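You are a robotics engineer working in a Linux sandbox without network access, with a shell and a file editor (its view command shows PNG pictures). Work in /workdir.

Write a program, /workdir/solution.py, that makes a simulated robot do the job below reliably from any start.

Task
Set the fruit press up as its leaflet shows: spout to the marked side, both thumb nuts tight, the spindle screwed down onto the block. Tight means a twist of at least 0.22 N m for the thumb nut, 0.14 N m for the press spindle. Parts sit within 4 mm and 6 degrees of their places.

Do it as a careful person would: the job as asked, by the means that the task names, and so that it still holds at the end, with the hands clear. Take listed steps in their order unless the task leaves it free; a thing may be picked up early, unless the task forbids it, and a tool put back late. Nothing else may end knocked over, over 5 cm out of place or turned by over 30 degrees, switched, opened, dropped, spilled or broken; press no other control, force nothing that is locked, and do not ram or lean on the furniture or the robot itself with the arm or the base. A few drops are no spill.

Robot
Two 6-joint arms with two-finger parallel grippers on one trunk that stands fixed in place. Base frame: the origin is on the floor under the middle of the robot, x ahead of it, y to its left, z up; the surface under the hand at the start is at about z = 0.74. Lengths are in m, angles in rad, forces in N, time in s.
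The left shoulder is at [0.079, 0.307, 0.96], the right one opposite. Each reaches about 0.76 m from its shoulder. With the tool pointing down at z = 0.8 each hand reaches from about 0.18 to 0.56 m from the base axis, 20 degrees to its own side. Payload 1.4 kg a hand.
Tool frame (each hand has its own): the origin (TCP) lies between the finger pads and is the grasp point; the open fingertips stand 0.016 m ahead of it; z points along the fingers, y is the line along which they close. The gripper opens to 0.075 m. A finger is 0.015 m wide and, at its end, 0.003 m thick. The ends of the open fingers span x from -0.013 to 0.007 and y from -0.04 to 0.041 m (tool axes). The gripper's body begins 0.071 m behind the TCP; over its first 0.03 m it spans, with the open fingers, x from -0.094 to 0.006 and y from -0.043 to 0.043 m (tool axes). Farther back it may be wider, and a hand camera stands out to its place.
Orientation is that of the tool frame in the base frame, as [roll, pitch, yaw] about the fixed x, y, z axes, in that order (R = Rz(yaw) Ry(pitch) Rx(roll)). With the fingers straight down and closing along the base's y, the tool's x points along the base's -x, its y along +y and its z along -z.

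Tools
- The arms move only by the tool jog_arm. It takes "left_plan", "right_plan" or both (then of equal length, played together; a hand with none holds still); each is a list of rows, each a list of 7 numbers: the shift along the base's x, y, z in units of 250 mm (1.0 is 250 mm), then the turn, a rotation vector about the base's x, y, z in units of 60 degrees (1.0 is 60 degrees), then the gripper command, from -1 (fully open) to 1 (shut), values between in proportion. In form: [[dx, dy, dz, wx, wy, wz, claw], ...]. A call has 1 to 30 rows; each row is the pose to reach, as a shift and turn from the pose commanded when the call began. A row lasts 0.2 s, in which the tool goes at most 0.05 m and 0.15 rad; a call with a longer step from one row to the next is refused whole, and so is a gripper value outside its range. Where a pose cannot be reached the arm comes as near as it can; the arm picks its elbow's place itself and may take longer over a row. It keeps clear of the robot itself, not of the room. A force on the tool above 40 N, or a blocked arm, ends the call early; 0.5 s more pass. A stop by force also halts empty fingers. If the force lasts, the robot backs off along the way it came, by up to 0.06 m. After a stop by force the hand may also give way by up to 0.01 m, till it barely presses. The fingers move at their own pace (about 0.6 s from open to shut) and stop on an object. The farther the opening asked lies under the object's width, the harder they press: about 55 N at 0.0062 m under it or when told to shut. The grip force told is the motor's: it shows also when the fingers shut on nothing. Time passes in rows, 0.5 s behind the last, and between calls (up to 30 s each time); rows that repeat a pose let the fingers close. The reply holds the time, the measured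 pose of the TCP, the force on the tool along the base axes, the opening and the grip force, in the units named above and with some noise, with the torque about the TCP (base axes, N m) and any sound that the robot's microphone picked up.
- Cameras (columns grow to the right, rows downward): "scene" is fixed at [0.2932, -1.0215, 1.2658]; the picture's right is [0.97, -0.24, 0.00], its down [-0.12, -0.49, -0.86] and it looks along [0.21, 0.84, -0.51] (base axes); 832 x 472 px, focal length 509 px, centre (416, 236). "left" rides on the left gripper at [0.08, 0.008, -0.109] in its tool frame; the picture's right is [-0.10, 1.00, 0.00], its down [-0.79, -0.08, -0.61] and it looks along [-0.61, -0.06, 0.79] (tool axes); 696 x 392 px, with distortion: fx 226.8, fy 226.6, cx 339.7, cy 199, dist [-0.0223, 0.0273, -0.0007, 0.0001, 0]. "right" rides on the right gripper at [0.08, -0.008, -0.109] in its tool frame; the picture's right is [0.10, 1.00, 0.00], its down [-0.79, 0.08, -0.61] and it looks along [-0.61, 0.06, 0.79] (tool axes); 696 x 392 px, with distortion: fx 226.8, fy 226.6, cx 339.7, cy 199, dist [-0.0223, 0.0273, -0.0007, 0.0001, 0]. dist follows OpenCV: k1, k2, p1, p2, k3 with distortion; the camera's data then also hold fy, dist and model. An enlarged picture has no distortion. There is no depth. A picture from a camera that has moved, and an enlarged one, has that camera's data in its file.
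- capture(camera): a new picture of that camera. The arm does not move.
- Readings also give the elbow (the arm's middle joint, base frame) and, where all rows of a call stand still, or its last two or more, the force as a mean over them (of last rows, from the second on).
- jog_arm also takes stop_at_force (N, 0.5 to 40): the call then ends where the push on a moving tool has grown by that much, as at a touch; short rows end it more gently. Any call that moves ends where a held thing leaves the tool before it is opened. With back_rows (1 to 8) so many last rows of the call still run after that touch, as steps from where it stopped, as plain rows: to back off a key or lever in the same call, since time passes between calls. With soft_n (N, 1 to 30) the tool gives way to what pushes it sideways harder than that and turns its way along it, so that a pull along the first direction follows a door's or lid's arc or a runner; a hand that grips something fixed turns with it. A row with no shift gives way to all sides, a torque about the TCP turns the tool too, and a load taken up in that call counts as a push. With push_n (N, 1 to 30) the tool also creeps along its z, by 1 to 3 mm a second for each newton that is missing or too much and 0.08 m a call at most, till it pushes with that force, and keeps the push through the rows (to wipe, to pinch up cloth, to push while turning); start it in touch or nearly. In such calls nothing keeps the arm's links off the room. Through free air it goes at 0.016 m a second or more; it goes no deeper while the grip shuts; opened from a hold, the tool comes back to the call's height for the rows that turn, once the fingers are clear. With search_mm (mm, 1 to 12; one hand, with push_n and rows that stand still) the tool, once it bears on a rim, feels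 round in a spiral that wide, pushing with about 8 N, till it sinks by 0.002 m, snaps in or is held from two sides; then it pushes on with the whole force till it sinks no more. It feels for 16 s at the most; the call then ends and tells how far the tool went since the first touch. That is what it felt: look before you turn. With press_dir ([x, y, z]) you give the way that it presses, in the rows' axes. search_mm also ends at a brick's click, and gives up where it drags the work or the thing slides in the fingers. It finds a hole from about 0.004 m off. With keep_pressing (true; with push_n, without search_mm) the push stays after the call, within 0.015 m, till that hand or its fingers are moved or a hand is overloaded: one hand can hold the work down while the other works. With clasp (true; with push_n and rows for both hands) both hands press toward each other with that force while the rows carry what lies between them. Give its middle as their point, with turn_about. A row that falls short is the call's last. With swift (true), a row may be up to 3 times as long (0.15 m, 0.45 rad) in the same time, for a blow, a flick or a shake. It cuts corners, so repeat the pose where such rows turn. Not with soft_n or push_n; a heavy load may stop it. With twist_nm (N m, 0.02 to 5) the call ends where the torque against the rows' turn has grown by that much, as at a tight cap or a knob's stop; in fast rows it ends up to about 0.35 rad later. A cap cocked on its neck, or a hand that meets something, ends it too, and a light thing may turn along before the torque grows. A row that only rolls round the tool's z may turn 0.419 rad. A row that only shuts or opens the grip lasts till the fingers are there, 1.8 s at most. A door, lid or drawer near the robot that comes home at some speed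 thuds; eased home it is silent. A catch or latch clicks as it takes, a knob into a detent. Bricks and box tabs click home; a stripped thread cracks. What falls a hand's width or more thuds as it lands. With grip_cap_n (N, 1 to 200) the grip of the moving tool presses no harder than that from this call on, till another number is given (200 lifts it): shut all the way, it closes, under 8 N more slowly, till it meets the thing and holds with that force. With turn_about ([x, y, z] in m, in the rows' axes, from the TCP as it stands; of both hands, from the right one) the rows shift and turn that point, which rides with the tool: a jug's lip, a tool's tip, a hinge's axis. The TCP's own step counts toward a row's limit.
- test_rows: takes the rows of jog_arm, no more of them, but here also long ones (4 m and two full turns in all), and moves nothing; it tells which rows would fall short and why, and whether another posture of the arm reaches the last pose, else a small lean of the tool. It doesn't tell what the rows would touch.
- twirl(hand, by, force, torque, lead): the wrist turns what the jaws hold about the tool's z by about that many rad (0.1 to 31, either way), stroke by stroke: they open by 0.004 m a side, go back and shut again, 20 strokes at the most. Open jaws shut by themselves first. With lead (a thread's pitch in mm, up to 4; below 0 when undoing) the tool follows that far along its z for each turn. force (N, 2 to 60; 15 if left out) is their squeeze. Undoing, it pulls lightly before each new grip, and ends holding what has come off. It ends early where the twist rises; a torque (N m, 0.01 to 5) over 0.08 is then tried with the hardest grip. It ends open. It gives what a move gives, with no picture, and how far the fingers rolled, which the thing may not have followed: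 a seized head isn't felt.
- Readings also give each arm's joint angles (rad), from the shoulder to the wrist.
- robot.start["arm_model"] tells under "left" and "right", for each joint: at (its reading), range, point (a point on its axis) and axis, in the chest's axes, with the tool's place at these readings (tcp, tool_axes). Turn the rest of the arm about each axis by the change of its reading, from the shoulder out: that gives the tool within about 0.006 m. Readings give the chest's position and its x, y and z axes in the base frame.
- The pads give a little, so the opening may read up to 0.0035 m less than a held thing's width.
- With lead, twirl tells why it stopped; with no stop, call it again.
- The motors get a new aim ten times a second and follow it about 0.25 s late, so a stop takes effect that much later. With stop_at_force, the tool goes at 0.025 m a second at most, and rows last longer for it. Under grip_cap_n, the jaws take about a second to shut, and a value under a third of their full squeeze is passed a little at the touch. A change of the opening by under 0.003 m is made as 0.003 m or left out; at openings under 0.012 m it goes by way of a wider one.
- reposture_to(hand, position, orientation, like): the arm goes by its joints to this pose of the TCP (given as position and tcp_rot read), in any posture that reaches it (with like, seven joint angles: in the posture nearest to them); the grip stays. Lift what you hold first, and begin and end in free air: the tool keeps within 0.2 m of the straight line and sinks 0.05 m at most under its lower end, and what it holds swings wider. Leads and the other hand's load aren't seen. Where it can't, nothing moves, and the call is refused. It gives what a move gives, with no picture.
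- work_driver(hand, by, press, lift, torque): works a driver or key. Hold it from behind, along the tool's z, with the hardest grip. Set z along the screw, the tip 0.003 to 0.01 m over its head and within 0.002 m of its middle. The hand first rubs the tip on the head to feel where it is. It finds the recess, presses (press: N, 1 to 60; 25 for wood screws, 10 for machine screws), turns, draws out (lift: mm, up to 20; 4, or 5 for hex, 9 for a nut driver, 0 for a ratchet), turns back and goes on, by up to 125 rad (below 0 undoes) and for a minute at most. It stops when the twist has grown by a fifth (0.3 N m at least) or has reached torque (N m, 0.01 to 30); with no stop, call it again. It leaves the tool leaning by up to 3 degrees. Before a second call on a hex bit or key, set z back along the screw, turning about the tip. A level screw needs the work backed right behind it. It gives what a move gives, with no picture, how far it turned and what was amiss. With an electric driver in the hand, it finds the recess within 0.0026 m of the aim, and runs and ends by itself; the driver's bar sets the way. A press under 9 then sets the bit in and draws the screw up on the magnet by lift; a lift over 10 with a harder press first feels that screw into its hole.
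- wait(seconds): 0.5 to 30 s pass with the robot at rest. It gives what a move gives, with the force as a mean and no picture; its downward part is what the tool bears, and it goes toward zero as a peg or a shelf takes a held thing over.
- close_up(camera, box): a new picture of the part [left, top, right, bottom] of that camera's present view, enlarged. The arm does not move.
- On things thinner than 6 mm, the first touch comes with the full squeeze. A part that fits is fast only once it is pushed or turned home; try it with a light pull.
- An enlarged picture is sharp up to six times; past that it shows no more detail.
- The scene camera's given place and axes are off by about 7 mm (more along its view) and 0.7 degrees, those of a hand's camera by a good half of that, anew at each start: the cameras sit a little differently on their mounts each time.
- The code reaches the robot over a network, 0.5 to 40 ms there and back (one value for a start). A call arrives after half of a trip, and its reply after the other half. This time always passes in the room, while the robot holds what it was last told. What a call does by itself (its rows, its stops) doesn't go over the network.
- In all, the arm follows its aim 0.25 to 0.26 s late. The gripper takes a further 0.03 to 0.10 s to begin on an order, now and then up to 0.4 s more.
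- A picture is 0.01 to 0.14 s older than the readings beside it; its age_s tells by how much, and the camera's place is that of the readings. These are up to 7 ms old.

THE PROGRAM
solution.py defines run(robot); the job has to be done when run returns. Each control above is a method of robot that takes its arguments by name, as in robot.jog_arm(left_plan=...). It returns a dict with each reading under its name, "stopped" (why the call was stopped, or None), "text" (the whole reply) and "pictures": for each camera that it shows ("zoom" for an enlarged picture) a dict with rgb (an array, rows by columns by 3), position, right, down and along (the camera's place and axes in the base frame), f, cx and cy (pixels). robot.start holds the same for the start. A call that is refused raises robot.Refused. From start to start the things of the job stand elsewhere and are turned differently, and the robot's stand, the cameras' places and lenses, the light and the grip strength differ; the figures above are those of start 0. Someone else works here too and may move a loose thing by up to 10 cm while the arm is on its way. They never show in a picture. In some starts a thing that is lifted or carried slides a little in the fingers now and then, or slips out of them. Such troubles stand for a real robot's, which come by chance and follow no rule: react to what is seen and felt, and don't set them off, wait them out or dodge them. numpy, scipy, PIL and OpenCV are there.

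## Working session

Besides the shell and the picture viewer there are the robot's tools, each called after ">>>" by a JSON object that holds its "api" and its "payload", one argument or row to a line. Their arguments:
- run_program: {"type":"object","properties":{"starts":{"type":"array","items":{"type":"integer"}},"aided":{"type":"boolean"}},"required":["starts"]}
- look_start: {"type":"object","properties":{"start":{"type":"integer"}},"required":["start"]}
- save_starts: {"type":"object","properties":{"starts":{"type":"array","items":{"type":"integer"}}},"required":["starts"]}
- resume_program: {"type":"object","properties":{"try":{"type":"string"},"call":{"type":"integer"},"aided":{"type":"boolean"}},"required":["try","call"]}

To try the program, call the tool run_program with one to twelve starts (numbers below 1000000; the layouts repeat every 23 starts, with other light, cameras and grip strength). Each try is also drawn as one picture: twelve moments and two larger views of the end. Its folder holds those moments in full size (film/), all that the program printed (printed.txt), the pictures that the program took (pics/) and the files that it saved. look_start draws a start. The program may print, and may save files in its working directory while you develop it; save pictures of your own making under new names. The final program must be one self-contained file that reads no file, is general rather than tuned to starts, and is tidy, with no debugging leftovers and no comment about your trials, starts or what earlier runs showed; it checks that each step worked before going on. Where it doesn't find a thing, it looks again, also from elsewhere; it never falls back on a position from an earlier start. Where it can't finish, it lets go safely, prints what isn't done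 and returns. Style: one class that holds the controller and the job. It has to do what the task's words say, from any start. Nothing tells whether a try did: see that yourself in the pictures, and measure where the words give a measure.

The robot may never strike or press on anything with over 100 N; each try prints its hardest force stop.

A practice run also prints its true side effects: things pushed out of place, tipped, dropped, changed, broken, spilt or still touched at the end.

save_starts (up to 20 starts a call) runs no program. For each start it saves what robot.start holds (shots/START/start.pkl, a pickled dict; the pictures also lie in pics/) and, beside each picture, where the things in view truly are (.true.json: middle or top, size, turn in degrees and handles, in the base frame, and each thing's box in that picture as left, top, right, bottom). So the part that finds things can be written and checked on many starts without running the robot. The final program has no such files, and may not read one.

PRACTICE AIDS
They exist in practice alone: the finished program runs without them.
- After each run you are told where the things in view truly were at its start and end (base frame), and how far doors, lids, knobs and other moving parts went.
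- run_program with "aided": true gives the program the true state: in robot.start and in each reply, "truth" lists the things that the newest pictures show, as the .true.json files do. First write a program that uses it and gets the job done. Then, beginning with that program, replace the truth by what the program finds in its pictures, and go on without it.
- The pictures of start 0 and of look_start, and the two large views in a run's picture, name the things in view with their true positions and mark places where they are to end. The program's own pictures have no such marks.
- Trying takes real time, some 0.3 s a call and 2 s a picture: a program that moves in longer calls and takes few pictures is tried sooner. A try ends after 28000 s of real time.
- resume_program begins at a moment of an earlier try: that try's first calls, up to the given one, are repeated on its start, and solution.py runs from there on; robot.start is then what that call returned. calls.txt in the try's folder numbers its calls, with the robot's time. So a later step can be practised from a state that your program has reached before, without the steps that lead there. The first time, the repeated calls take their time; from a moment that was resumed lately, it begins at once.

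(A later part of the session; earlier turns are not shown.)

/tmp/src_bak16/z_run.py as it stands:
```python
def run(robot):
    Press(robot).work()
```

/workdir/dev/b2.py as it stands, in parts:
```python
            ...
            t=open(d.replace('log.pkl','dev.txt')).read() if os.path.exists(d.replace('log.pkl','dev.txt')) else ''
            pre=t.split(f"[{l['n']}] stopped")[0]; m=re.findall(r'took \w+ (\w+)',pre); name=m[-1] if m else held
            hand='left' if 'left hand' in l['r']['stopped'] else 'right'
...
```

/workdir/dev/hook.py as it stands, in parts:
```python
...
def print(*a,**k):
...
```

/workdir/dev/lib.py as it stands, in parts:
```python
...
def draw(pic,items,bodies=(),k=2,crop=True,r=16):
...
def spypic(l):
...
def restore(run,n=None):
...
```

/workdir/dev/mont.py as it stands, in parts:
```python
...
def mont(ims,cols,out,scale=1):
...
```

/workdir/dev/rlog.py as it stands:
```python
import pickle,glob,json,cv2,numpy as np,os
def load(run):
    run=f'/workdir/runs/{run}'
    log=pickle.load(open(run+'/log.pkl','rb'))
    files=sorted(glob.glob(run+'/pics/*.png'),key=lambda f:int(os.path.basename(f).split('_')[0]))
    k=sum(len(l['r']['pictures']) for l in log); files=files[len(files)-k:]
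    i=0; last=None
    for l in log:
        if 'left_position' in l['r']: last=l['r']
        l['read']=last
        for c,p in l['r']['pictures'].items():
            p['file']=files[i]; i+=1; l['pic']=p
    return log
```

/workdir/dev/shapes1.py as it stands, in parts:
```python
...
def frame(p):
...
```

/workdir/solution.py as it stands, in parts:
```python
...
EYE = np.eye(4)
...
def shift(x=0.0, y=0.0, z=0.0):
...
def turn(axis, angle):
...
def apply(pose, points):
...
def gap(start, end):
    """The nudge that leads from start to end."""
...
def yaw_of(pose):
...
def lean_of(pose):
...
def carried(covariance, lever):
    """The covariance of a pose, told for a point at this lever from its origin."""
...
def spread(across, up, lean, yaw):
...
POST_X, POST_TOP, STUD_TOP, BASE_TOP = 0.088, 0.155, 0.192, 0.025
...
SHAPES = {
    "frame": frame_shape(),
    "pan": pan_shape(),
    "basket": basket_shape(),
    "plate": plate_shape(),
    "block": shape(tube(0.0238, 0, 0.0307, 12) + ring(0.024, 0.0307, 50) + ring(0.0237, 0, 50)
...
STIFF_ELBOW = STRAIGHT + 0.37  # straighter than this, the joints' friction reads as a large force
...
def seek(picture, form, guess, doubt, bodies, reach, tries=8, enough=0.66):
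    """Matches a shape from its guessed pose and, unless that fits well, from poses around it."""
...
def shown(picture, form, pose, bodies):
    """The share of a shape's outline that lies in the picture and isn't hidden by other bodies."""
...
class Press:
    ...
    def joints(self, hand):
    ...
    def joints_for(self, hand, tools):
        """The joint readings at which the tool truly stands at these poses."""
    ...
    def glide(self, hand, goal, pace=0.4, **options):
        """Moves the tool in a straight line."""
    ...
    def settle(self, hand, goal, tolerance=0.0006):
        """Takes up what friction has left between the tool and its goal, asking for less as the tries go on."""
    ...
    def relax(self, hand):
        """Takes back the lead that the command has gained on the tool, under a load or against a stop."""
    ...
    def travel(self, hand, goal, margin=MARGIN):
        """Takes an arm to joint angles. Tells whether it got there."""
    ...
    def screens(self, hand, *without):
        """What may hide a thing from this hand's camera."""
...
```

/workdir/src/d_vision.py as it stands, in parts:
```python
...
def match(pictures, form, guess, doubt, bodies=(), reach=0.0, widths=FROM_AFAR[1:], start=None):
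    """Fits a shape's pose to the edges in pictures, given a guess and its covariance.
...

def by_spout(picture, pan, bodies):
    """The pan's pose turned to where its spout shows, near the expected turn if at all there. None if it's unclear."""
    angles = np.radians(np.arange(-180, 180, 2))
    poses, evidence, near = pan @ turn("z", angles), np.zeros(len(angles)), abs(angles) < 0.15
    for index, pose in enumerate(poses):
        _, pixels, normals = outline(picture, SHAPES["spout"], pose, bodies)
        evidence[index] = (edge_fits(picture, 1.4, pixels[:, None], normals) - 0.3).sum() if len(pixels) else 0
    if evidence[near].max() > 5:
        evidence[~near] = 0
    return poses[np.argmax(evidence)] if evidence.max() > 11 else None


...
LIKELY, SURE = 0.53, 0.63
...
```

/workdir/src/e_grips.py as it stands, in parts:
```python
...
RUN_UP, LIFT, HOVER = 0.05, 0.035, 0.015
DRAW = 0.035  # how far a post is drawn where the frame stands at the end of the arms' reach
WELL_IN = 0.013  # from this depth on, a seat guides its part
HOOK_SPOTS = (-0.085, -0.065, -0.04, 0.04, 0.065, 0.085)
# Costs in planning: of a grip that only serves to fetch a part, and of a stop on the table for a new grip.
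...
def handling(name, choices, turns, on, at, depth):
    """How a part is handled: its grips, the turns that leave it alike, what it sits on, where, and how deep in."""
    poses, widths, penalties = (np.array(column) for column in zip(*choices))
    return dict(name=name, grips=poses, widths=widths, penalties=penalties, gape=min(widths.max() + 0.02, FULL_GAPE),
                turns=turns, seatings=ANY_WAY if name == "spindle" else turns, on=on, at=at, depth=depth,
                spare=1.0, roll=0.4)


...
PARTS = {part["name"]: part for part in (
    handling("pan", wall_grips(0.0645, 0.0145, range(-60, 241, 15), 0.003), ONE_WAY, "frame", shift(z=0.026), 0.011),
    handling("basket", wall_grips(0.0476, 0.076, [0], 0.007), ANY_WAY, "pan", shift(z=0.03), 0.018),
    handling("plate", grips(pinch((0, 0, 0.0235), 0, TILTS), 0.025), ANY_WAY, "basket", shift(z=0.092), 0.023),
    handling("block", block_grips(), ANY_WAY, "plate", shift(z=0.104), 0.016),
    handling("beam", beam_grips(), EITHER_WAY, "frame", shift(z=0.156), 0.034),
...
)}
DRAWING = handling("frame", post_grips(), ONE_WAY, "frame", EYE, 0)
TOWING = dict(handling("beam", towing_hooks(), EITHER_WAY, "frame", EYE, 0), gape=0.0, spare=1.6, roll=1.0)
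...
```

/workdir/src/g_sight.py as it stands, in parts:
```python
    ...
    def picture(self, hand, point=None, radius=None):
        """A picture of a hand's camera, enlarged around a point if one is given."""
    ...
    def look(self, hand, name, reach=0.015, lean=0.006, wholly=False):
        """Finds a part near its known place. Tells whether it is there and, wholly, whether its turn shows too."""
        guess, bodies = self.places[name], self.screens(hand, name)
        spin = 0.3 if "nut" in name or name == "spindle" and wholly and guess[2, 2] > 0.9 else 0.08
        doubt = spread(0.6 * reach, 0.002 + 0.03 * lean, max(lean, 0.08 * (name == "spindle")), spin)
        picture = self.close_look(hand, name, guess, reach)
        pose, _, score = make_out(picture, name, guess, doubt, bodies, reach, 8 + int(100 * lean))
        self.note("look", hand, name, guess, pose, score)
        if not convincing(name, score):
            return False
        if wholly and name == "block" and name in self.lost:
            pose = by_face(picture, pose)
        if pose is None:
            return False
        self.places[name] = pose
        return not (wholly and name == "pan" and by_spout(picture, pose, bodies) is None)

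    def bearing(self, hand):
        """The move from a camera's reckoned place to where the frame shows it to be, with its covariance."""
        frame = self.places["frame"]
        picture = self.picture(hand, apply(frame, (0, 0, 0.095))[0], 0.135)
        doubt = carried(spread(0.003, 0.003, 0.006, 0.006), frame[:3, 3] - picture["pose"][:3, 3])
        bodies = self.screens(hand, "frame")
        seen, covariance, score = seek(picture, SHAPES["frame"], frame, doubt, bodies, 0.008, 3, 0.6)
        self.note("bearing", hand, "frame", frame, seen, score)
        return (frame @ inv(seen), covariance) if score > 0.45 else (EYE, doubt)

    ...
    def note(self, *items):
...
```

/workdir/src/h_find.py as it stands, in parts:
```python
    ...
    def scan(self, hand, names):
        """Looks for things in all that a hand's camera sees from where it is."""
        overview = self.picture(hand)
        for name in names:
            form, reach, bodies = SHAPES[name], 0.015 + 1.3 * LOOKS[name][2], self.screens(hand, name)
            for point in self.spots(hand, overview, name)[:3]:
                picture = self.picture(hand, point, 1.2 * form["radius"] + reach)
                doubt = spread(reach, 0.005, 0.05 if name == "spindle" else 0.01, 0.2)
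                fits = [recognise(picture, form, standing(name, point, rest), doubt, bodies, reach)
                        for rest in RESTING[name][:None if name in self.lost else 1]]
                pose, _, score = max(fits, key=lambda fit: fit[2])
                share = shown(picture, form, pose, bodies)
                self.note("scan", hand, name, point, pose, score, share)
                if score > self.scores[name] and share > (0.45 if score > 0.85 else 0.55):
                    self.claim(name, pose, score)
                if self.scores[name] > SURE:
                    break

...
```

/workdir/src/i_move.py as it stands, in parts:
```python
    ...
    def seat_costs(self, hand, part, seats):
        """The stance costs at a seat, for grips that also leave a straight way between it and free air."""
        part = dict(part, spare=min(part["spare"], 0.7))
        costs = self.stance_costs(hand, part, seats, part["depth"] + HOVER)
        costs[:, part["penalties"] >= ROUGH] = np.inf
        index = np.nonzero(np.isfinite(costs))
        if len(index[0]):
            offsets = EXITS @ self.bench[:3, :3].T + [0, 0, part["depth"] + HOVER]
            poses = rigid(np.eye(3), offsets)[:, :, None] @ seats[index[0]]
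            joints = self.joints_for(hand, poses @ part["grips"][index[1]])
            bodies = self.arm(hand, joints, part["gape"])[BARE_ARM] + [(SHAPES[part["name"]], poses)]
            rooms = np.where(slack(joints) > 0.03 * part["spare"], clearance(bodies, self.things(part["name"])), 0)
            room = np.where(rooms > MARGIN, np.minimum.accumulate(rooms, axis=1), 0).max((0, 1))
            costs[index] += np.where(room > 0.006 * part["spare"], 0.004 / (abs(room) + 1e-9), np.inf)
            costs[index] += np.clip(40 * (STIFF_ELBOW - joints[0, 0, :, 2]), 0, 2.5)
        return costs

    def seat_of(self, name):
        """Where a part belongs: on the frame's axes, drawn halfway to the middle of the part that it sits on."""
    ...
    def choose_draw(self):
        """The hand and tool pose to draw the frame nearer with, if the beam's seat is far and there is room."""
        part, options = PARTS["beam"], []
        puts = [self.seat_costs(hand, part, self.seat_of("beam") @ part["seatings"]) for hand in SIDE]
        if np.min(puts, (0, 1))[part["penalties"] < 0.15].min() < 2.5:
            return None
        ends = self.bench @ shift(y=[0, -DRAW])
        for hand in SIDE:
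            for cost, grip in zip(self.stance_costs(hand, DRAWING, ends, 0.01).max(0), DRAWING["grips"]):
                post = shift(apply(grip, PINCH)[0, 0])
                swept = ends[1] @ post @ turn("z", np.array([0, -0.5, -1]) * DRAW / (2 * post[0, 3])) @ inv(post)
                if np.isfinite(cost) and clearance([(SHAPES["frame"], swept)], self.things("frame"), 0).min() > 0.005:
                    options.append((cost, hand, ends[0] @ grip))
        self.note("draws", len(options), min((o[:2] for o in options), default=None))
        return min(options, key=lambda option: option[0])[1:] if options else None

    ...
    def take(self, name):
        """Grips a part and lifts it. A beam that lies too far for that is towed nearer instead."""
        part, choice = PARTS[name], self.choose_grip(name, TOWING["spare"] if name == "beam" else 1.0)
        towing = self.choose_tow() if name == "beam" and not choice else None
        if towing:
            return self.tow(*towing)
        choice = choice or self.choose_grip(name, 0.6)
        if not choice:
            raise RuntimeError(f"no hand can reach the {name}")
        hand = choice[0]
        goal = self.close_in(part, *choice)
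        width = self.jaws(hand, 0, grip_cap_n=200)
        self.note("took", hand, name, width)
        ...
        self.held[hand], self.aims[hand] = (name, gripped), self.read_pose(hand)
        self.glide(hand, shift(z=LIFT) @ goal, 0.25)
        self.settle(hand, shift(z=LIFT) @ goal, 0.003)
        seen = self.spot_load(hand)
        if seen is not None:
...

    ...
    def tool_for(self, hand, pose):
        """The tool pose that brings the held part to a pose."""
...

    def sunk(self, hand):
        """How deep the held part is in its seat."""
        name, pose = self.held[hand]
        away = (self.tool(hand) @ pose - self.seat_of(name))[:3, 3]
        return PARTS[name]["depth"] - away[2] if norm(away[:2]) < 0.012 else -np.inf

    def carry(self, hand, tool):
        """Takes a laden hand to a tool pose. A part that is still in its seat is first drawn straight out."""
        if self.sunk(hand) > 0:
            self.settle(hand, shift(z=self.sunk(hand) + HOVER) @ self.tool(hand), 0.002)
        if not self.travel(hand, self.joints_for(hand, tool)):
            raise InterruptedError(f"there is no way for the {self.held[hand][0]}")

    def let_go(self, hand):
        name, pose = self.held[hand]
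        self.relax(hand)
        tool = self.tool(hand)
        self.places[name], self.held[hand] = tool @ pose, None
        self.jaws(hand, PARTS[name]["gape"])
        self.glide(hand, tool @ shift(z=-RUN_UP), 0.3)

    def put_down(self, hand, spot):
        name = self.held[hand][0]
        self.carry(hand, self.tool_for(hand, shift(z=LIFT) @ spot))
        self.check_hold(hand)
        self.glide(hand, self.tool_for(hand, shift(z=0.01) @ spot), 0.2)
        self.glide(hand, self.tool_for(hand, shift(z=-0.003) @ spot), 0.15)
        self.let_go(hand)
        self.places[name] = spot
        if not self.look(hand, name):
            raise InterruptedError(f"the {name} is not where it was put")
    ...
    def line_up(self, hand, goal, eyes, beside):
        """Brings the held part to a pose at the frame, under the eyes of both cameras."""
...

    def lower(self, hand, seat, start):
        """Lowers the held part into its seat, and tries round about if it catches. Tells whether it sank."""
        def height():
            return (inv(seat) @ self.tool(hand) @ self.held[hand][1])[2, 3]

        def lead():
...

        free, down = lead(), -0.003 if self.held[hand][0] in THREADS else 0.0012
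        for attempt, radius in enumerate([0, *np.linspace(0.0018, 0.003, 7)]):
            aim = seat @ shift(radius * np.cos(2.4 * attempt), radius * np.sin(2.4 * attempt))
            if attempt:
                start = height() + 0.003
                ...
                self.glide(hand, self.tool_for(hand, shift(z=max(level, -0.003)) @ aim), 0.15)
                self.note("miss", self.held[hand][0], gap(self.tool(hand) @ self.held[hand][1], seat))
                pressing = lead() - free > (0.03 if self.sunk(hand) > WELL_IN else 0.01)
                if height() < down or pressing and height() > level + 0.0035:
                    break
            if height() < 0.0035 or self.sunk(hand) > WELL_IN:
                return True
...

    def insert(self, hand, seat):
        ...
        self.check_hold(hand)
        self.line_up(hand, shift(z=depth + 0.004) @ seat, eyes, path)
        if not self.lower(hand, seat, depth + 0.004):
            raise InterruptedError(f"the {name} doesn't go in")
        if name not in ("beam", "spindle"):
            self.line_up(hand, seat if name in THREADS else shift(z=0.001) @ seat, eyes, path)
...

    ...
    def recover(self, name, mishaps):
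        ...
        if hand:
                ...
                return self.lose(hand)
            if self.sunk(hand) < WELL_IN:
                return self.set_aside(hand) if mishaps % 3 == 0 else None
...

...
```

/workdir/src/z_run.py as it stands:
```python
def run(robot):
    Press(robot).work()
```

```bash
cd /workdir/dev; sed -i "s/name=m\[-1\] if m else held/name=(m[-1] if m else held) or '?'/" b2.py; python b2.py; cat > b4.py <<'E'
from lib import *
import re,collections
S=collections.defaultdict(list)
for d in sorted(glob.glob('/workdir/runs/0[34]*/dev.txt')):
    run=d.split('/')[-2]
    if int(run[:3])<36: continue
    worker=None; last=None; holding=False
    for l in open(d):
        m=re.match(r'\[\d+ \d+s\] took (\w+) (\w+)',l)
        if m: worker=m[1]; holding=True
        m=re.match(r'\[\d+ \d+s\] bearing (\w+) frame ([\d.]+)',l)
        if m: last=float(m[2])
        m=re.match(r'\[\d+ \d+s\] gauge (\w+) (\w+)(?: \d)? ([\d.]+) \[[^\]]*\] vs true \[([^\]]*)\]',l)
        if m and float(m[3])>.45:
            v=np.array(eval(m[4])); v[5]=(v[5]+90)%180-90
            S[(m[2],'own' if m[1]==worker else 'watch','seen' if last>.45 else 'blind')].append(v)
for k in sorted(S):
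    v=np.array(S[k]); a=abs(v)
    print(k,len(v),'xy rms',np.sqrt((np.minimum(a[:,:2],10)**2).mean(0)).round(2),'xy p90',np.percentile(norm(v[:,:2],axis=1),90).round(1),*(('yaw rms',np.sqrt((np.minimum(a[:,5],6)**2).mean()).round(2),'p90',np.percentile(a[:,5],90).round(1),'p98',np.percentile(a[:,5],98).round(1)) if k[0] in('beam','pan') else ()))
E
python b4.py
```

```text
021_start1 105 ? unseen
021_start1 120 ? unseen
021_start1 135 ? unseen
021_start1 152 ? unseen
021_start1 167 ? unseen
021_start15 118 beam tcp z 0.054 -> tilt 0 z 0.011 moved 0.007 
022_start35 218 basket tcp z 0.122 -> tilt 0 z 0.042 moved 0.049 
022_start35 304 plate tcp z 0.117 -> tilt 0 z 0.014 moved 0.024 
022_start38 1018 spindle tcp z 0.061 -> tilt 85 z 0.009 moved 0.025 
022_start42 435 beam tcp z 0.078 -> tilt 0 z 0.011 moved 0.015 
022_start42 1088 spindle tcp z 0.055 -> tilt 85 z 0.009 moved 0.028 
023_start26 852 nut tcp z 0.227 -> tilt 0 z 0.194 moved 0.021 
023_start34 1059 spindle tcp z 0.092 -> tilt 85 z 0.009 moved 0.051 
023_start37 915 nut tcp z 0.190 -> tilt 0 z 0.189 moved 0.033 giveup
023_start37 939 nut tcp z 0.187 -> tilt 0 z 0.189 moved 0.033 giveup
023_start46 954 nut tcp z 0.193 -> tilt 0 z 0.189 moved 0.031 giveup
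024_start26 359 block tcp z 0.177 -> tilt 90 z 0.024 moved 0.060 giveup
024_start50 256 plate tcp z 0.060 -> tilt 0 z 0.014 moved 0.007 
024_start50 276 plate tcp z 0.065 -> tilt 0 z 0.014 moved 0.007 
024_start56 317 plate tcp z 0.063 -> tilt 0 z 0.014 moved 0.015 
024_start56 488 beam tcp z 0.176 -> tilt 0 z 0.011 moved 0.029 
027_start26 236 block unseen
028_start34 231 block tcp z 0.218 -> tilt 80 z -0.708 moved 0.949 
029_start59 421 beam tcp z 0.042 -> tilt 0 z 0.011 moved 0.031 
029_start69 142 pan tcp z 0.056 -> tilt 0 z 0.011 moved 0.074 
029_start69 591 nut tcp z 0.100 -> tilt 0 z 0.053 moved 0.004 
029_start69 984 spindle tcp z 0.128 -> tilt 85 z 0.009 moved 0.036 
030_start74 357 plate tcp z 0.073 -> tilt 0 z 0.014 moved 0.001 
030_start75 327 basket tcp z 0.118 -> tilt 0 z 0.042 moved 0.043 
030_start75 565 beam tcp z 0.119 -> tilt 0 z 0.011 moved 0.014 
030_start77 278 plate tcp z 0.060 -> tilt 0 z 0.014 moved 0.005 
030_start80 131 pan tcp z 0.122 -> tilt 0 z 0.011 moved 0.054 
030_start81 426 block tcp z 0.054 -> tilt 0 z 0.120 moved 0.261 
030_start81 444 block tcp z 0.052 -> tilt 0 z 0.120 moved 0.250 
030_start81 461 block tcp z 0.050 -> tilt 0 z 0.120 moved 0.262 
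030_start81 474 block tcp z 0.053 -> tilt 0 z 0.120 moved 0.274 
037_start69 489 beam tcp z 0.054 -> tilt 0 z 0.011 moved 0.003 
037_start74 346 plate tcp z 0.070 -> tilt 0 z 0.014 moved 0.001 
037_start93 245 basket tcp z 0.148 -> tilt 0 z 0.042 moved 0.041 
038_start105 288 plate tcp z 0.162 -> tilt 0 z 0.014 moved 0.038 
038_start88 453 beam tcp z 0.058 -> tilt 0 z 0.011 moved 0.037 
039_start95 1052 spindle tcp z 0.062 -> tilt 85 z 0.009 moved 0.012 
039_start99 111 pan tcp z 0.049 -> tilt 0 z 0.011 moved 0.058 
040_start144 427 plate tcp z 0.074 -> tilt 0 z 0.014 moved 0.011 
040_start144 453 plate tcp z 0.227 -> tilt 0 z 0.014 moved 0.024 
040_start150 221 basket tcp z 0.139 -> tilt 0 z 0.042 moved 0.046 
040_start155 471 beam tcp z 0.109 -> tilt 0 z 0.011 moved 0.022 
040_start157 839 beam tcp z 0.198 -> tilt 7 z 0.159 moved 0.064 giveup
043_start155 324 basket tcp z 0.135 -> tilt 0 z 0.042 moved 0.008 
043_start155 344 basket tcp z 0.178 -> tilt 0 z 0.042 moved 0.022 
043_start179 123 pan tcp z 0.050 -> tilt 0 z 0.011 moved 0.055 
043_start203 270 pan tcp z 0.092 -> tilt 0 z 0.011 moved 0.095 
047_start1028 227 basket tcp z 0.225 -> tilt 18 z 0.057 moved 0.057 giveup
047_start1051 237 basket tcp z 0.126 -> tilt 0 z 0.042 moved 0.039 
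('basket', 'own', 'seen') 264 xy rms [0.82 0.76] xy p90 1.7
('basket', 'watch', 'seen') 465 xy rms [0.7  1.25] xy p90 2.2
('beam', 'own', 'blind') 79 xy rms [2.38 2.31] xy p90 4.1 yaw rms 1.13 p90 1.5 p98 3.5
('beam', 'own', 'seen') 144 xy rms [1.41 1.55] xy p90 2.9 yaw rms 0.62 p90 0.8 p98 2.0
('beam', 'watch', 'blind') 2 xy rms [4.6  7.09] xy p90 14.5 yaw rms 2.43 p90 3.1 p98 3.3
('beam', 'watch', 'seen') 374 xy rms [1.6  1.33] xy p90 3.2 yaw rms 0.55 p90 0.7 p98 1.5
('block', 'own', 'seen') 268 xy rms [0.77 0.73] xy p90 1.5
('block', 'watch', 'seen') 458 xy rms [0.78 1.2 ] xy p90 2.1
('nut', 'own', 'blind') 7 xy rms [0.61 0.75] xy p90 1.4
('nut', 'own', 'seen') 462 xy rms [1.03 0.65] xy p90 1.9
('nut', 'watch', 'blind') 24 xy rms [1.94 1.47] xy p90 3.3
('nut', 'watch', 'seen') 792 xy rms [1.18 1.78] xy p90 3.7
('pan', 'own', 'seen') 279 xy rms [0.7  0.87] xy p90 1.6 yaw rms 0.61 p90 0.8 p98 1.3
('pan', 'watch', 'seen') 491 xy rms [0.77 1.12] xy p90 2.1 yaw rms 0.6 p90 0.8 p98 1.1
('plate', 'own', 'seen') 261 xy rms [0.64 0.47] xy p90 1.3
('plate', 'watch', 'seen') 456 xy rms [0.65 0.92] xy p90 1.8
('spindle', 'own', 'blind') 101 xy rms [2.98 1.57] xy p90 5.0
('spindle', 'own', 'seen') 74 xy rms [1.73 1.  ] xy p90 3.5
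('spindle', 'watch', 'blind') 2 xy rms [0.95 2.07] xy p90 2.5
('spindle', 'watch', 'seen') 289 xy rms [0.96 1.59] xy p90 2.9
```

```bash
cd /workdir/dev; cat > b5.py <<'E'
from lib import *
run='047_start1028'; P,L=restore(run,233)
ims=[]
for l in L:
    if l['tag']=='scan' and l['n']>227 and l.get('fit') and l['fit'][3]>.25:
        name,pose,_,sc=l['fit']; p=spypic(l); x=l['extra']
        P.places=dict(x['places']); P.errors=x['errors']; P.reading=x['reading']; P.mounts=x['mounts']; P.held=x['held']
        bodies=P.screens(p['hand'],name); form=SHAPES[name]; t=time.time()
        mid=apply(pose,form['middle'])[0]
        doubt=carried(spread(.008,.008,.2,.1),pose[:3,3]-mid)
        f=seek(p,form,pose,doubt,bodies,.02,16)
        print(l['n'],p['hand'],round(sc,2),'->',round(f[2],2),'lean',np.degrees(lean_of(f[0])).round(1),f[0][:3,2].round(2),apply(f[0],(0,0,.042))[0].round(3),'share',round(shown(p,form,f[0],bodies),2),'%.1fs'%(time.time()-t))
        if len(ims)<6: ims.append(draw(p,[(form,f[0])],bodies,1,False))
mont(ims,3,'/tmp/m.png',.8)
E
python b5.py; sed -n 86,101p ../solution.py
```

```text
233 right 0.47 -> 0.6 lean 14.2 [-0.2  -0.14  0.97] [ 0.393 -0.104  0.795] share 1.0 0.7s
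237 left 0.36 -> 0.42 lean 16.0 [-0.04 -0.27  0.96] [ 0.426 -0.16   0.771] share 0.93 0.6s
238 left 0.36 -> 0.74 lean 18.3 [-0.27 -0.16  0.95] [ 0.391 -0.108  0.795] share 1.0 0.2s
241 left 0.35 -> 0.77 lean 18.1 [-0.27 -0.15  0.95] [ 0.394 -0.108  0.794] share 1.0 0.1s
244 right 0.43 -> 0.8 lean 18.7 [-0.27 -0.17  0.95] [ 0.391 -0.107  0.796] share 1.0 0.5s
247 left 0.36 -> 0.54 lean 14.6 [-0.21 -0.14  0.97] [ 0.4   -0.128  0.779] share 0.95 0.6s
252 left 0.48 -> 0.57 lean 11.1 [-0.14 -0.13  0.98] [ 0.396 -0.138  0.777] share 0.43 0.4s
255 right 0.52 -> 0.67 lean 10.0 [-0.1  -0.14  0.98] [ 0.388 -0.105  0.791] share 0.5 0.2s
260 right 0.27 -> 0.32 lean 10.1 [ 0.01 -0.18  0.98] [ 0.141 -0.719  0.784] share 1.0 0.4s
261 right 0.47 -> 0.75 lean 18.7 [-0.28 -0.16  0.95] [ 0.392 -0.106  0.795] share 1.0 0.5s
264 left 0.32 -> 0.55 lean 17.3 [-0.27 -0.12  0.95] [ 0.407 -0.132  0.776] share 0.95 0.6s
267 right 0.41 -> 0.73 lean 18.3 [-0.27 -0.15  0.95] [ 0.393 -0.107  0.796] share 0.79 0.2s
270 left 0.37 -> 0.76 lean 18.3 [-0.27 -0.16  0.95] [ 0.393 -0.106  0.794] share 0.9 0.5s
319 left 0.29 -> 0.64 lean 11.3 [ 0.   -0.2   0.98] [ 0.487 -0.301  0.8  ] share 1.0 0.5s
320 left 0.33 -> 0.45 lean 13.6 [ 0.23 -0.    0.97] [ 0.634 -0.743  0.795] share 1.0 0.4s
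328 left 0.57 -> 0.68 lean 6.7 [-0.02 -0.12  0.99] [ 0.633 -0.74   0.786] share 0.35 0.2s
332 right 0.3 -> 0.47 lean 11.7 [-0.08 -0.19  0.98] [ 0.404 -0.151  0.777] share 0.39 0.4s
337 left 0.41 -> 0.49 lean 2.5 [-0.02 -0.04  1.  ] [ 0.718 -0.74   0.782] share 1.0 0.5s
343 right 0.38 -> 0.59 lean 17.1 [-0.24 -0.17  0.96] [ 0.4  -0.11  0.79] share 0.77 0.7s
344 right 0.34 -> 0.54 lean 12.3 [ 0.21 -0.    0.98] [ 0.623 -0.797  0.795] share 1.0 0.4s
345 right 0.26 -> 0.63 lean 11.7 [-0.01 -0.2   0.98] [ 0.691 -0.642  0.765] share 1.0 0.4s
357 left 0.46 -> 0.67 lean 14.8 [-0.25 -0.03  0.97] [ 0.408 -0.124  0.778] share 0.41 0.1s
370 left 0.34 -> 0.44 lean 1.1 [ 0.02 -0.01  1.  ] [ 0.439 -0.123  0.779] share 0.75 0.6s
371 left 0.26 -> 0.34 lean 23.3 [-0.03 -0.39  0.92] [ 0.494 -0.196  0.783] share 1.0 0.6s
385 right 0.3 -> 0.41 lean 14.7 [ 0.01 -0.25  0.97] [ 0.159 -0.656  0.785] share 1.0 0.4s
398 left 0.32 -> 0.74 lean 18.0 [-0.27 -0.15  0.95] [ 0.393 -0.111  0.793] share 1.0 0.2s
401 right 0.39 -> 0.67 lean 12.0 [-0.18 -0.1   0.98] [ 0.396 -0.104  0.79 ] share 1.0 0.2s
404 left 0.34 -> 0.77 lean 18.1 [-0.27 -0.15  0.95] [ 0.392 -0.108  0.794] share 1.0 0.4s
407 right 0.43 -> 0.59 lean 19.3 [-0.27 -0.19  0.94] [ 0.397 -0.101  0.775] share 1.0 0.5s
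410 left 0.48 -> 0.55 lean 3.9 [ 0.07 -0.01  1.  ] [ 0.386 -0.147  0.781] share 0.35 0.3s
417 right 0.29 -> 0.32 lean 8.0 [ 0.03 -0.14  0.99] [ 0.14  -0.72   0.782] share 1.0 0.4s
418 right 0.48 -> 0.63 lean 11.9 [-0.2  -0.06  0.98] [ 0.395 -0.1    0.789] share 1.0 0.5s
421 left 0.33 -> 0.55 lean 18.0 [-0.28 -0.12  0.95] [ 0.406 -0.13   0.778] share 0.95 0.6s
424 right 0.43 -> 0.64 lean 15.9 [-0.27 -0.04  0.96] [ 0.399 -0.103  0.784] share 0.72 0.6s
427 left 0.29 -> 0.75 lean 18.4 [-0.27 -0.16  0.95] [ 0.393 -0.105  0.793] share 0.92 0.6s
430 right 0.46 -> 0.64 lean 11.7 [-0.17 -0.11  0.98] [ 0.397 -0.105  0.791] share 1.0 0.6s
def unit(vectors):
    return vectors / (norm(vectors, axis=-1, keepdims=True) + 1e-12)


def carried(covariance, lever):
    """The covariance of a pose, told for a point at this lever from its origin."""
    jacobian = np.eye(6)
    jacobian[:3, 3:] = np.cross(np.eye(3), lever).T
    return jacobian @ covariance @ jacobian.T


def spread(across, up, lean, yaw):
    return np.diag(np.square([across, across, up, lean, lean, yaw]))


# Shapes: edges that a camera can match, and solids that block a hand or a view.
```

View /tmp/m.png

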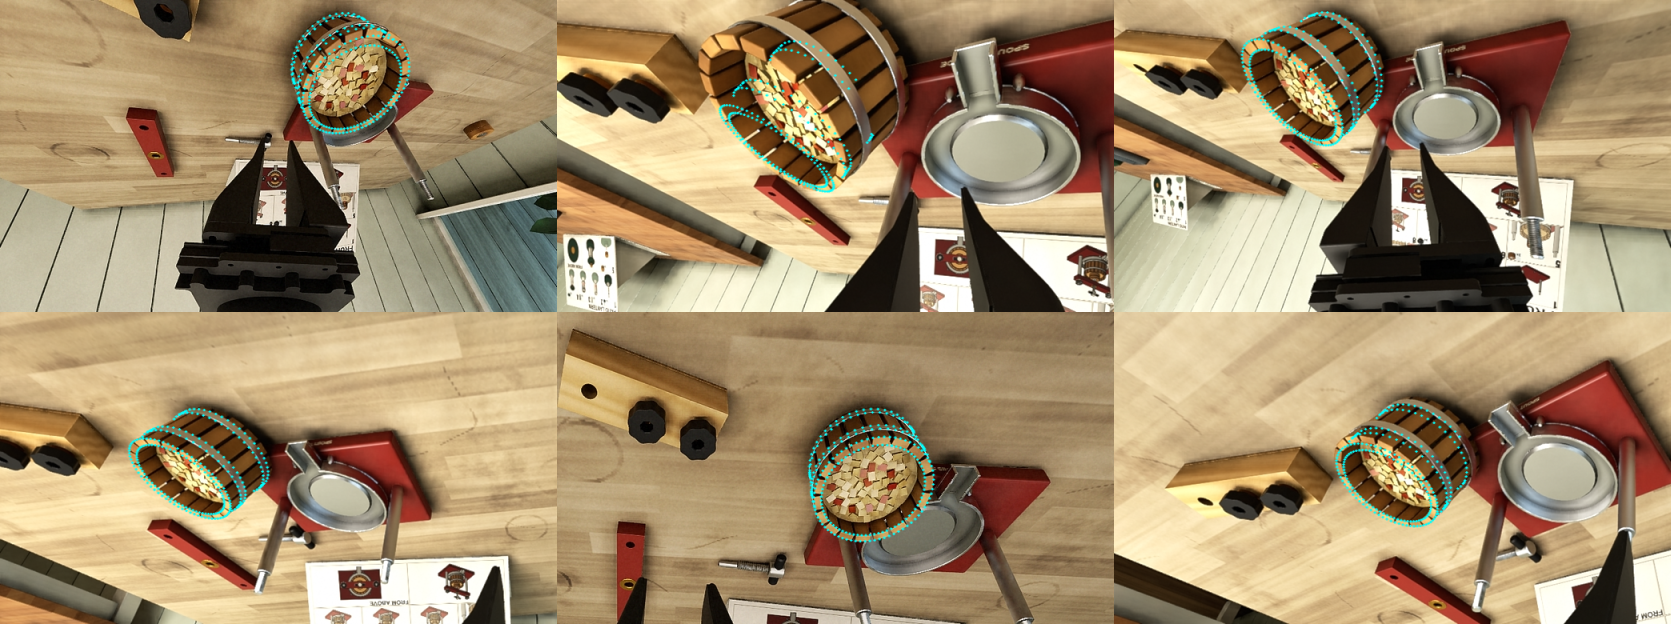

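```bash
cd /workdir; python - <<'E'
def sub(f,a,b,n=1):
    s=open('src/'+f).read(); assert s.count(a)==n,(f,a,s.count(a)); open('src/'+f,'w').write(s.replace(a,b))

sub('e_grips.py','WELL_IN = 0.013  # from this depth on, a seat guides its part\n','')
sub('e_grips.py','''HOOK_SPOTS =''','''SPIRAL = shift(*np.r_[0, np.linspace(0.0018, 0.003, 7)] * [np.cos(2.4 * np.arange(8)), np.sin(2.4 * np.arange(8))])
HOOK_SPOTS =''')
sub('e_grips.py','''    """How a part is handled: its grips, the turns that leave it alike, what it sits on, where, and how deep in."""
''','''    """How a part is handled: its grips, the turns that leave it alike, what it sits on, where, and how deep in.

    Its seat holds it at its pegs, and guides it from a certain depth on. Each row of the search is lined up anew,
    and has the places to try in turn. Care weighs the arm's stance at the seat.
    """
''')
sub('e_grips.py','''                spare=1.0, roll=0.4)
''','''                pegs=[(0, 0, 0)], guided=0.013, search=SPIRAL[None], care=1, spare=1.0, roll=0.4)
''')
sub('e_grips.py','''DRAWING = handling(''','''PARTS["beam"].update(pegs=[(-POST_X, 0, 0), (POST_X, 0, 0)], guided=0.022, care=2,
                     search=np.vstack([turn("z", np.array([0, 0.02, -0.02])), SPIRAL[1:5]])[:, None])
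DRAWING = handling(''')

sub('d_vision.py','''def by_spout(''','''def leaning(picture, form, upright, bodies):
    """Matches a thing that may have fallen against another. So free a match counts for less."""
    doubt = carried(spread(0.008, 0.008, 0.2, 0.1), -upright[:3, :3] @ np.ravel(form["middle"]))
    pose, covariance, score = seek(picture, form, upright, doubt, bodies, 0.02, 16, SURE + 0.1)
    return pose, covariance, score - 0.1


def by_spout(''')
sub('h_find.py','''                pose, _, score = max(fits, key=lambda fit: fit[2])
''','''                pose, _, score = max(fits, key=lambda fit: fit[2])
                if name in self.lost and 0.3 < score < SURE:
                    pose, _, score = max(*fits, leaning(picture, form, pose, bodies), key=lambda fit: fit[2])
''')
sub('g_sight.py','''        doubt = spread(0.6 * reach, 0.002 + 0.03 * lean, max(lean, 0.08 * (name == "spindle")), spin)
''','''        tipped = name == "spindle" or 0.08 < lean_of(guess) < 0.7
        doubt = spread(0.6 * reach, 0.002 + 0.03 * lean, max(lean, 0.08 * tipped), spin)
''')
sub('g_sight.py','''        doubt = carried(spread(0.003, 0.003, 0.006, 0.006), frame[:3, 3] - picture["pose"][:3, 3])
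        bodies = self.screens(hand, "frame")
''','''        lever, bodies = frame[:3, 3] - picture["pose"][:3, 3], self.screens(hand, "frame")
        doubt, blind = (carried(spread(0.003, 0.003, 0.006, yaw), lever) for yaw in (0.006, 0.02))
''')
sub('g_sight.py','else (EYE, doubt)','else (EYE, blind)')

sub('i_move.py','''            costs[index] += np.clip(40 * (STIFF_ELBOW - joints[0, 0, :, 2]), 0, 2.5)
        return costs
''','''            costs[index] += np.clip(40 * (STIFF_ELBOW - joints[0, 0, :, 2]), 0, 2.5)
        return part["care"] * costs
''')
sub('i_move.py','.min() < 2.5:','.min() < 2.5 * part["care"]:')
sub('i_move.py','''        self.glide(hand, shift(z=LIFT) @ goal, 0.25)
        self.settle(hand, shift(z=LIFT) @ goal, 0.003)
''','''        if not self.draw_out(hand):
            self.glide(hand, shift(z=LIFT) @ goal, 0.25)
            self.settle(hand, shift(z=LIFT) @ goal, 0.003)
''')
s=open('src/i_move.py').read()
a=s.index('    def sunk(self, hand):'); b=s.index('        if not self.travel(hand, self.joints_for(hand, tool)):')
s=s[:a]+'''    def sunk(self, hand):
        """How deep the held part is in its seat, at each of its pegs."""
        name, pose = self.held[hand]
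        part = PARTS[name]
        away = apply(self.tool(hand) @ pose, part["pegs"])[:, None] - apply(self.seat_of(name), part["pegs"])
        return np.where(norm(away[..., :2], axis=2) < 0.012, part["depth"] - away[..., 2], -np.inf).max(1)

    def guided(self, hand):
        """Whether the held part is so far in its seat that it can't miss it any more."""
        return self.sunk(hand).min() > PARTS[self.held[hand][0]]["guided"]

    def draw_out(self, hand):
        """Lifts the held part out of its seat, if it is there. The beam is levelled first, as it jams aslant."""
        name, pose = self.held[hand]
        tool, depth = self.tool(hand), self.sunk(hand).max()
        if depth < -0.005:
            return False
        if name == "beam":
            pose = tool @ pose
            rise = POST_X * abs(pose[2, 0])
            tool = self.tool_for(hand, shift(*pose[:3, 3]) @ shift(z=rise) @ turn("z", yaw_of(pose)))
            self.glide(hand, tool, 0.15)
            depth = max(depth - 2 * rise, 0)
        self.settle(hand, shift(z=depth + HOVER) @ tool, 0.002)
        return True

    def carry(self, hand, tool):
        """Takes a laden hand to a tool pose."""
        self.draw_out(hand)
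'''+s[b:]
open('src/i_move.py','w').write(s)
sub('i_move.py','''    def lower(self, hand, seat, start):
        """Lowers the held part into its seat, and tries round about if it catches. Tells whether it sank."""
        def height():
            return (inv(seat) @ self.tool(hand) @ self.held[hand][1])[2, 3]
''','''    def lower(self, hand, aims, start):
        """Lowers the held part into its seat, at one aim after the other if it catches. Tells whether it sank."""
        def height():
            return (self.tool(hand) @ self.held[hand][1] - aims[0])[2, 3]
''')
sub('i_move.py','''        for attempt, radius in enumerate([0, *np.linspace(0.0018, 0.003, 7)]):
            aim = seat @ shift(radius * np.cos(2.4 * attempt), radius * np.sin(2.4 * attempt))
''','''        for attempt, aim in enumerate(aims):
''')
sub('i_move.py','''                self.note("miss", self.held[hand][0], gap(self.tool(hand) @ self.held[hand][1], seat))
                pressing = lead() - free > (0.03 if self.sunk(hand) > WELL_IN else 0.01)
''','''                self.note("miss", self.held[hand][0], gap(self.tool(hand) @ self.held[hand][1], aims[0]))
                pressing = lead() - free > (0.03 if self.guided(hand) else 0.01)
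''')
sub('i_move.py','if height() < 0.0035 or self.sunk(hand) > WELL_IN:','if height() < 0.0035 or self.guided(hand):')
sub('i_move.py','''        self.line_up(hand, shift(z=depth + 0.004) @ seat, eyes, path)
        if not self.lower(hand, seat, depth + 0.004):
            raise InterruptedError(f"the {name} doesn't go in")
''','''        for aims in seat @ PARTS[name]["search"]:
            self.line_up(hand, shift(z=depth + 0.004) @ aims[0], eyes, path)
            if self.lower(hand, aims, depth + 0.004):
                break
            self.relax(hand)
            self.draw_out(hand)
        else:
            raise InterruptedError(f"the {name} doesn't go in")
''')
sub('i_move.py','if self.sunk(hand) < WELL_IN:','if not self.guided(hand):')
E
grep -n WELL_IN src/*.py; dev/build.sh; python -c "
import runpy,numpy as np
g=runpy.run_path('solution.py'); np.set_printoptions(precision=4,suppress=True)
print(g['SPIRAL'][:,:2,3]); print(g['PARTS']['beam']['search'].shape,g['PARTS']['pan']['search'].shape,g['SHAPES']['basket']['middle'])"; awk 'length>120' solution.py; sed -n 27,52p solution.py; cp /tmp/solution_final_044.py solution.py
```

```text
2022 lines
[[ 0.      0.    ]
 [-0.0013  0.0012]
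 [ 0.0002 -0.002 ]
 [ 0.0013  0.0017]
 [-0.0024 -0.0004]
 [ 0.0022 -0.0014]
 [-0.0007  0.0027]
 [-0.0014 -0.0027]]
(7, 1, 4, 4) (1, 8, 4, 4) [-0.0002 -0.      0.042 ]
def shift(x=0.0, y=0.0, z=0.0):
    offsets = np.stack(np.broadcast_arrays(x, y, z), -1)
    pose = np.zeros(offsets.shape[:-1] + (4, 4)) + EYE
    pose[..., :3, 3] = offsets
    return pose


def turn(axis, angle):
    i, j = {"x": (1, 2), "y": (2, 0), "z": (0, 1)}[axis]
    pose = np.zeros(np.shape(angle) + (4, 4)) + EYE
    pose[..., i, i] = pose[..., j, j] = np.cos(angle)
    pose[..., j, i] = np.sin(angle)
    pose[..., i, j] = -np.sin(angle)
    return pose


def rigid(rotation, position):
    pose = shift(*np.moveaxis(np.asarray(position, float), -1, 0))
    pose[..., :3, :3] = rotation
    return pose


def apply(pose, points):
    return np.atleast_2d(points) @ np.swapaxes(pose[..., :3, :3], -1, -2) + pose[..., None, :3, 3]
```

```bash
cd /workdir; ls; ls src dev runs | head -150; cmp solution.py /tmp/solution_final_044.py && echo same; cat dev/build.sh
```

```text
dev
pics
runs
shots
solution.py
src
start0
dev:
am.py
am2.py
am3.py
am4.py
b1.py
b2.py
b3.py
b4.py
b5.py
build.sh
c1.py
c2.py
c3.py
c4.py
c5.py
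c6.py
c7.py
cl.py
devp.py
e1.py
e10.py
e11.py
e12.py
e13.py
e14.py
e15.py
e16.py
e17.py
e18.py
e19.py
e2.py
e3.py
e4.py
e5.py
e6.py
e7.py
e8.py
e9.py
el.py
el2.py
fake.py
fr.py
gb.py
gb0.pkl
gb1.pkl
gb2.py
gs.py
gs2.py
gs2b.py
gs3.py
gs4.py
hook.py
k1.py
k2.py
k3.py
k4.py
k5.py
k6.py
k7.py
kin.py
lib.py
mksnap.py
mont.py
moved.py
ms.py
mv.py
nb.py
nb2.py
nb3.py
nb4.py
nb5.py
nt.py
nt2.py
par.sh
r1.py
r2.py
rlog.py
s1.py
s2.py
s3.py
s4.py
s5.py
shapes0.py
shapes1.py
sl.py
sub.py
t1.py
t10.py
t11.py
t12.py
t13.py
t14.py
t15.py
t16.py
t17.py
t18.py
t19.py
t2.py
t20.py
t21.py
t22.py
t23.py
t24.py
t25.py
t26.py
t27.py
t28.py
t29.py
t3.py
t30.py
t31.py
t4.py
t5.py
t6.py
t7.py
t8.py
t9.py
tfind.py
ti.py
tr.py
truth.json
vis.py
xlib.py

runs:
002_start0
003_start0
004_start0
005_start0
006_start1
007_start1
007_start2
007_start3
007_start4
008_start2
009_start2
010_start2
011_start2
012_start2
013_start2
014_start0
014_start1
015_start0
015_start17
015_start3
015_start6
015_start7
015_start9
016_start0
same
#!/bin/bash
# build.sh [experiment]
cd /workdir; python - "$@" <<'P'
import glob,sys,os
out=''
for f in sorted(glob.glob('src/*.py')):
    s=open(f).read().rstrip('\n')+'\n'
    if len(sys.argv)>1 and f.endswith('z_run.py'): continue
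    out+=('' if not out else '\n' if s.startswith('    ') else '\n\n')+s
if len(sys.argv)==1:
    import re
    out=re.sub(r'\n    def note\(self, \*items\):\n        pass\n','',out); out=re.sub(r'(?m)^ +self\.note\(.*\n','',out)
if len(sys.argv)>1:
    out+=open('dev/hook.py').read()
    out+='SNAP=%r\n'%(open(os.environ['SNAP'],'rb').read() if os.environ.get('SNAP') else None)
    for a in sys.argv[1:]: out+=open(f'dev/{a}.py').read()
open('solution.py','w').write(out); compile(out,'s','exec'); print(out.count('\n'),'lines')
P
```

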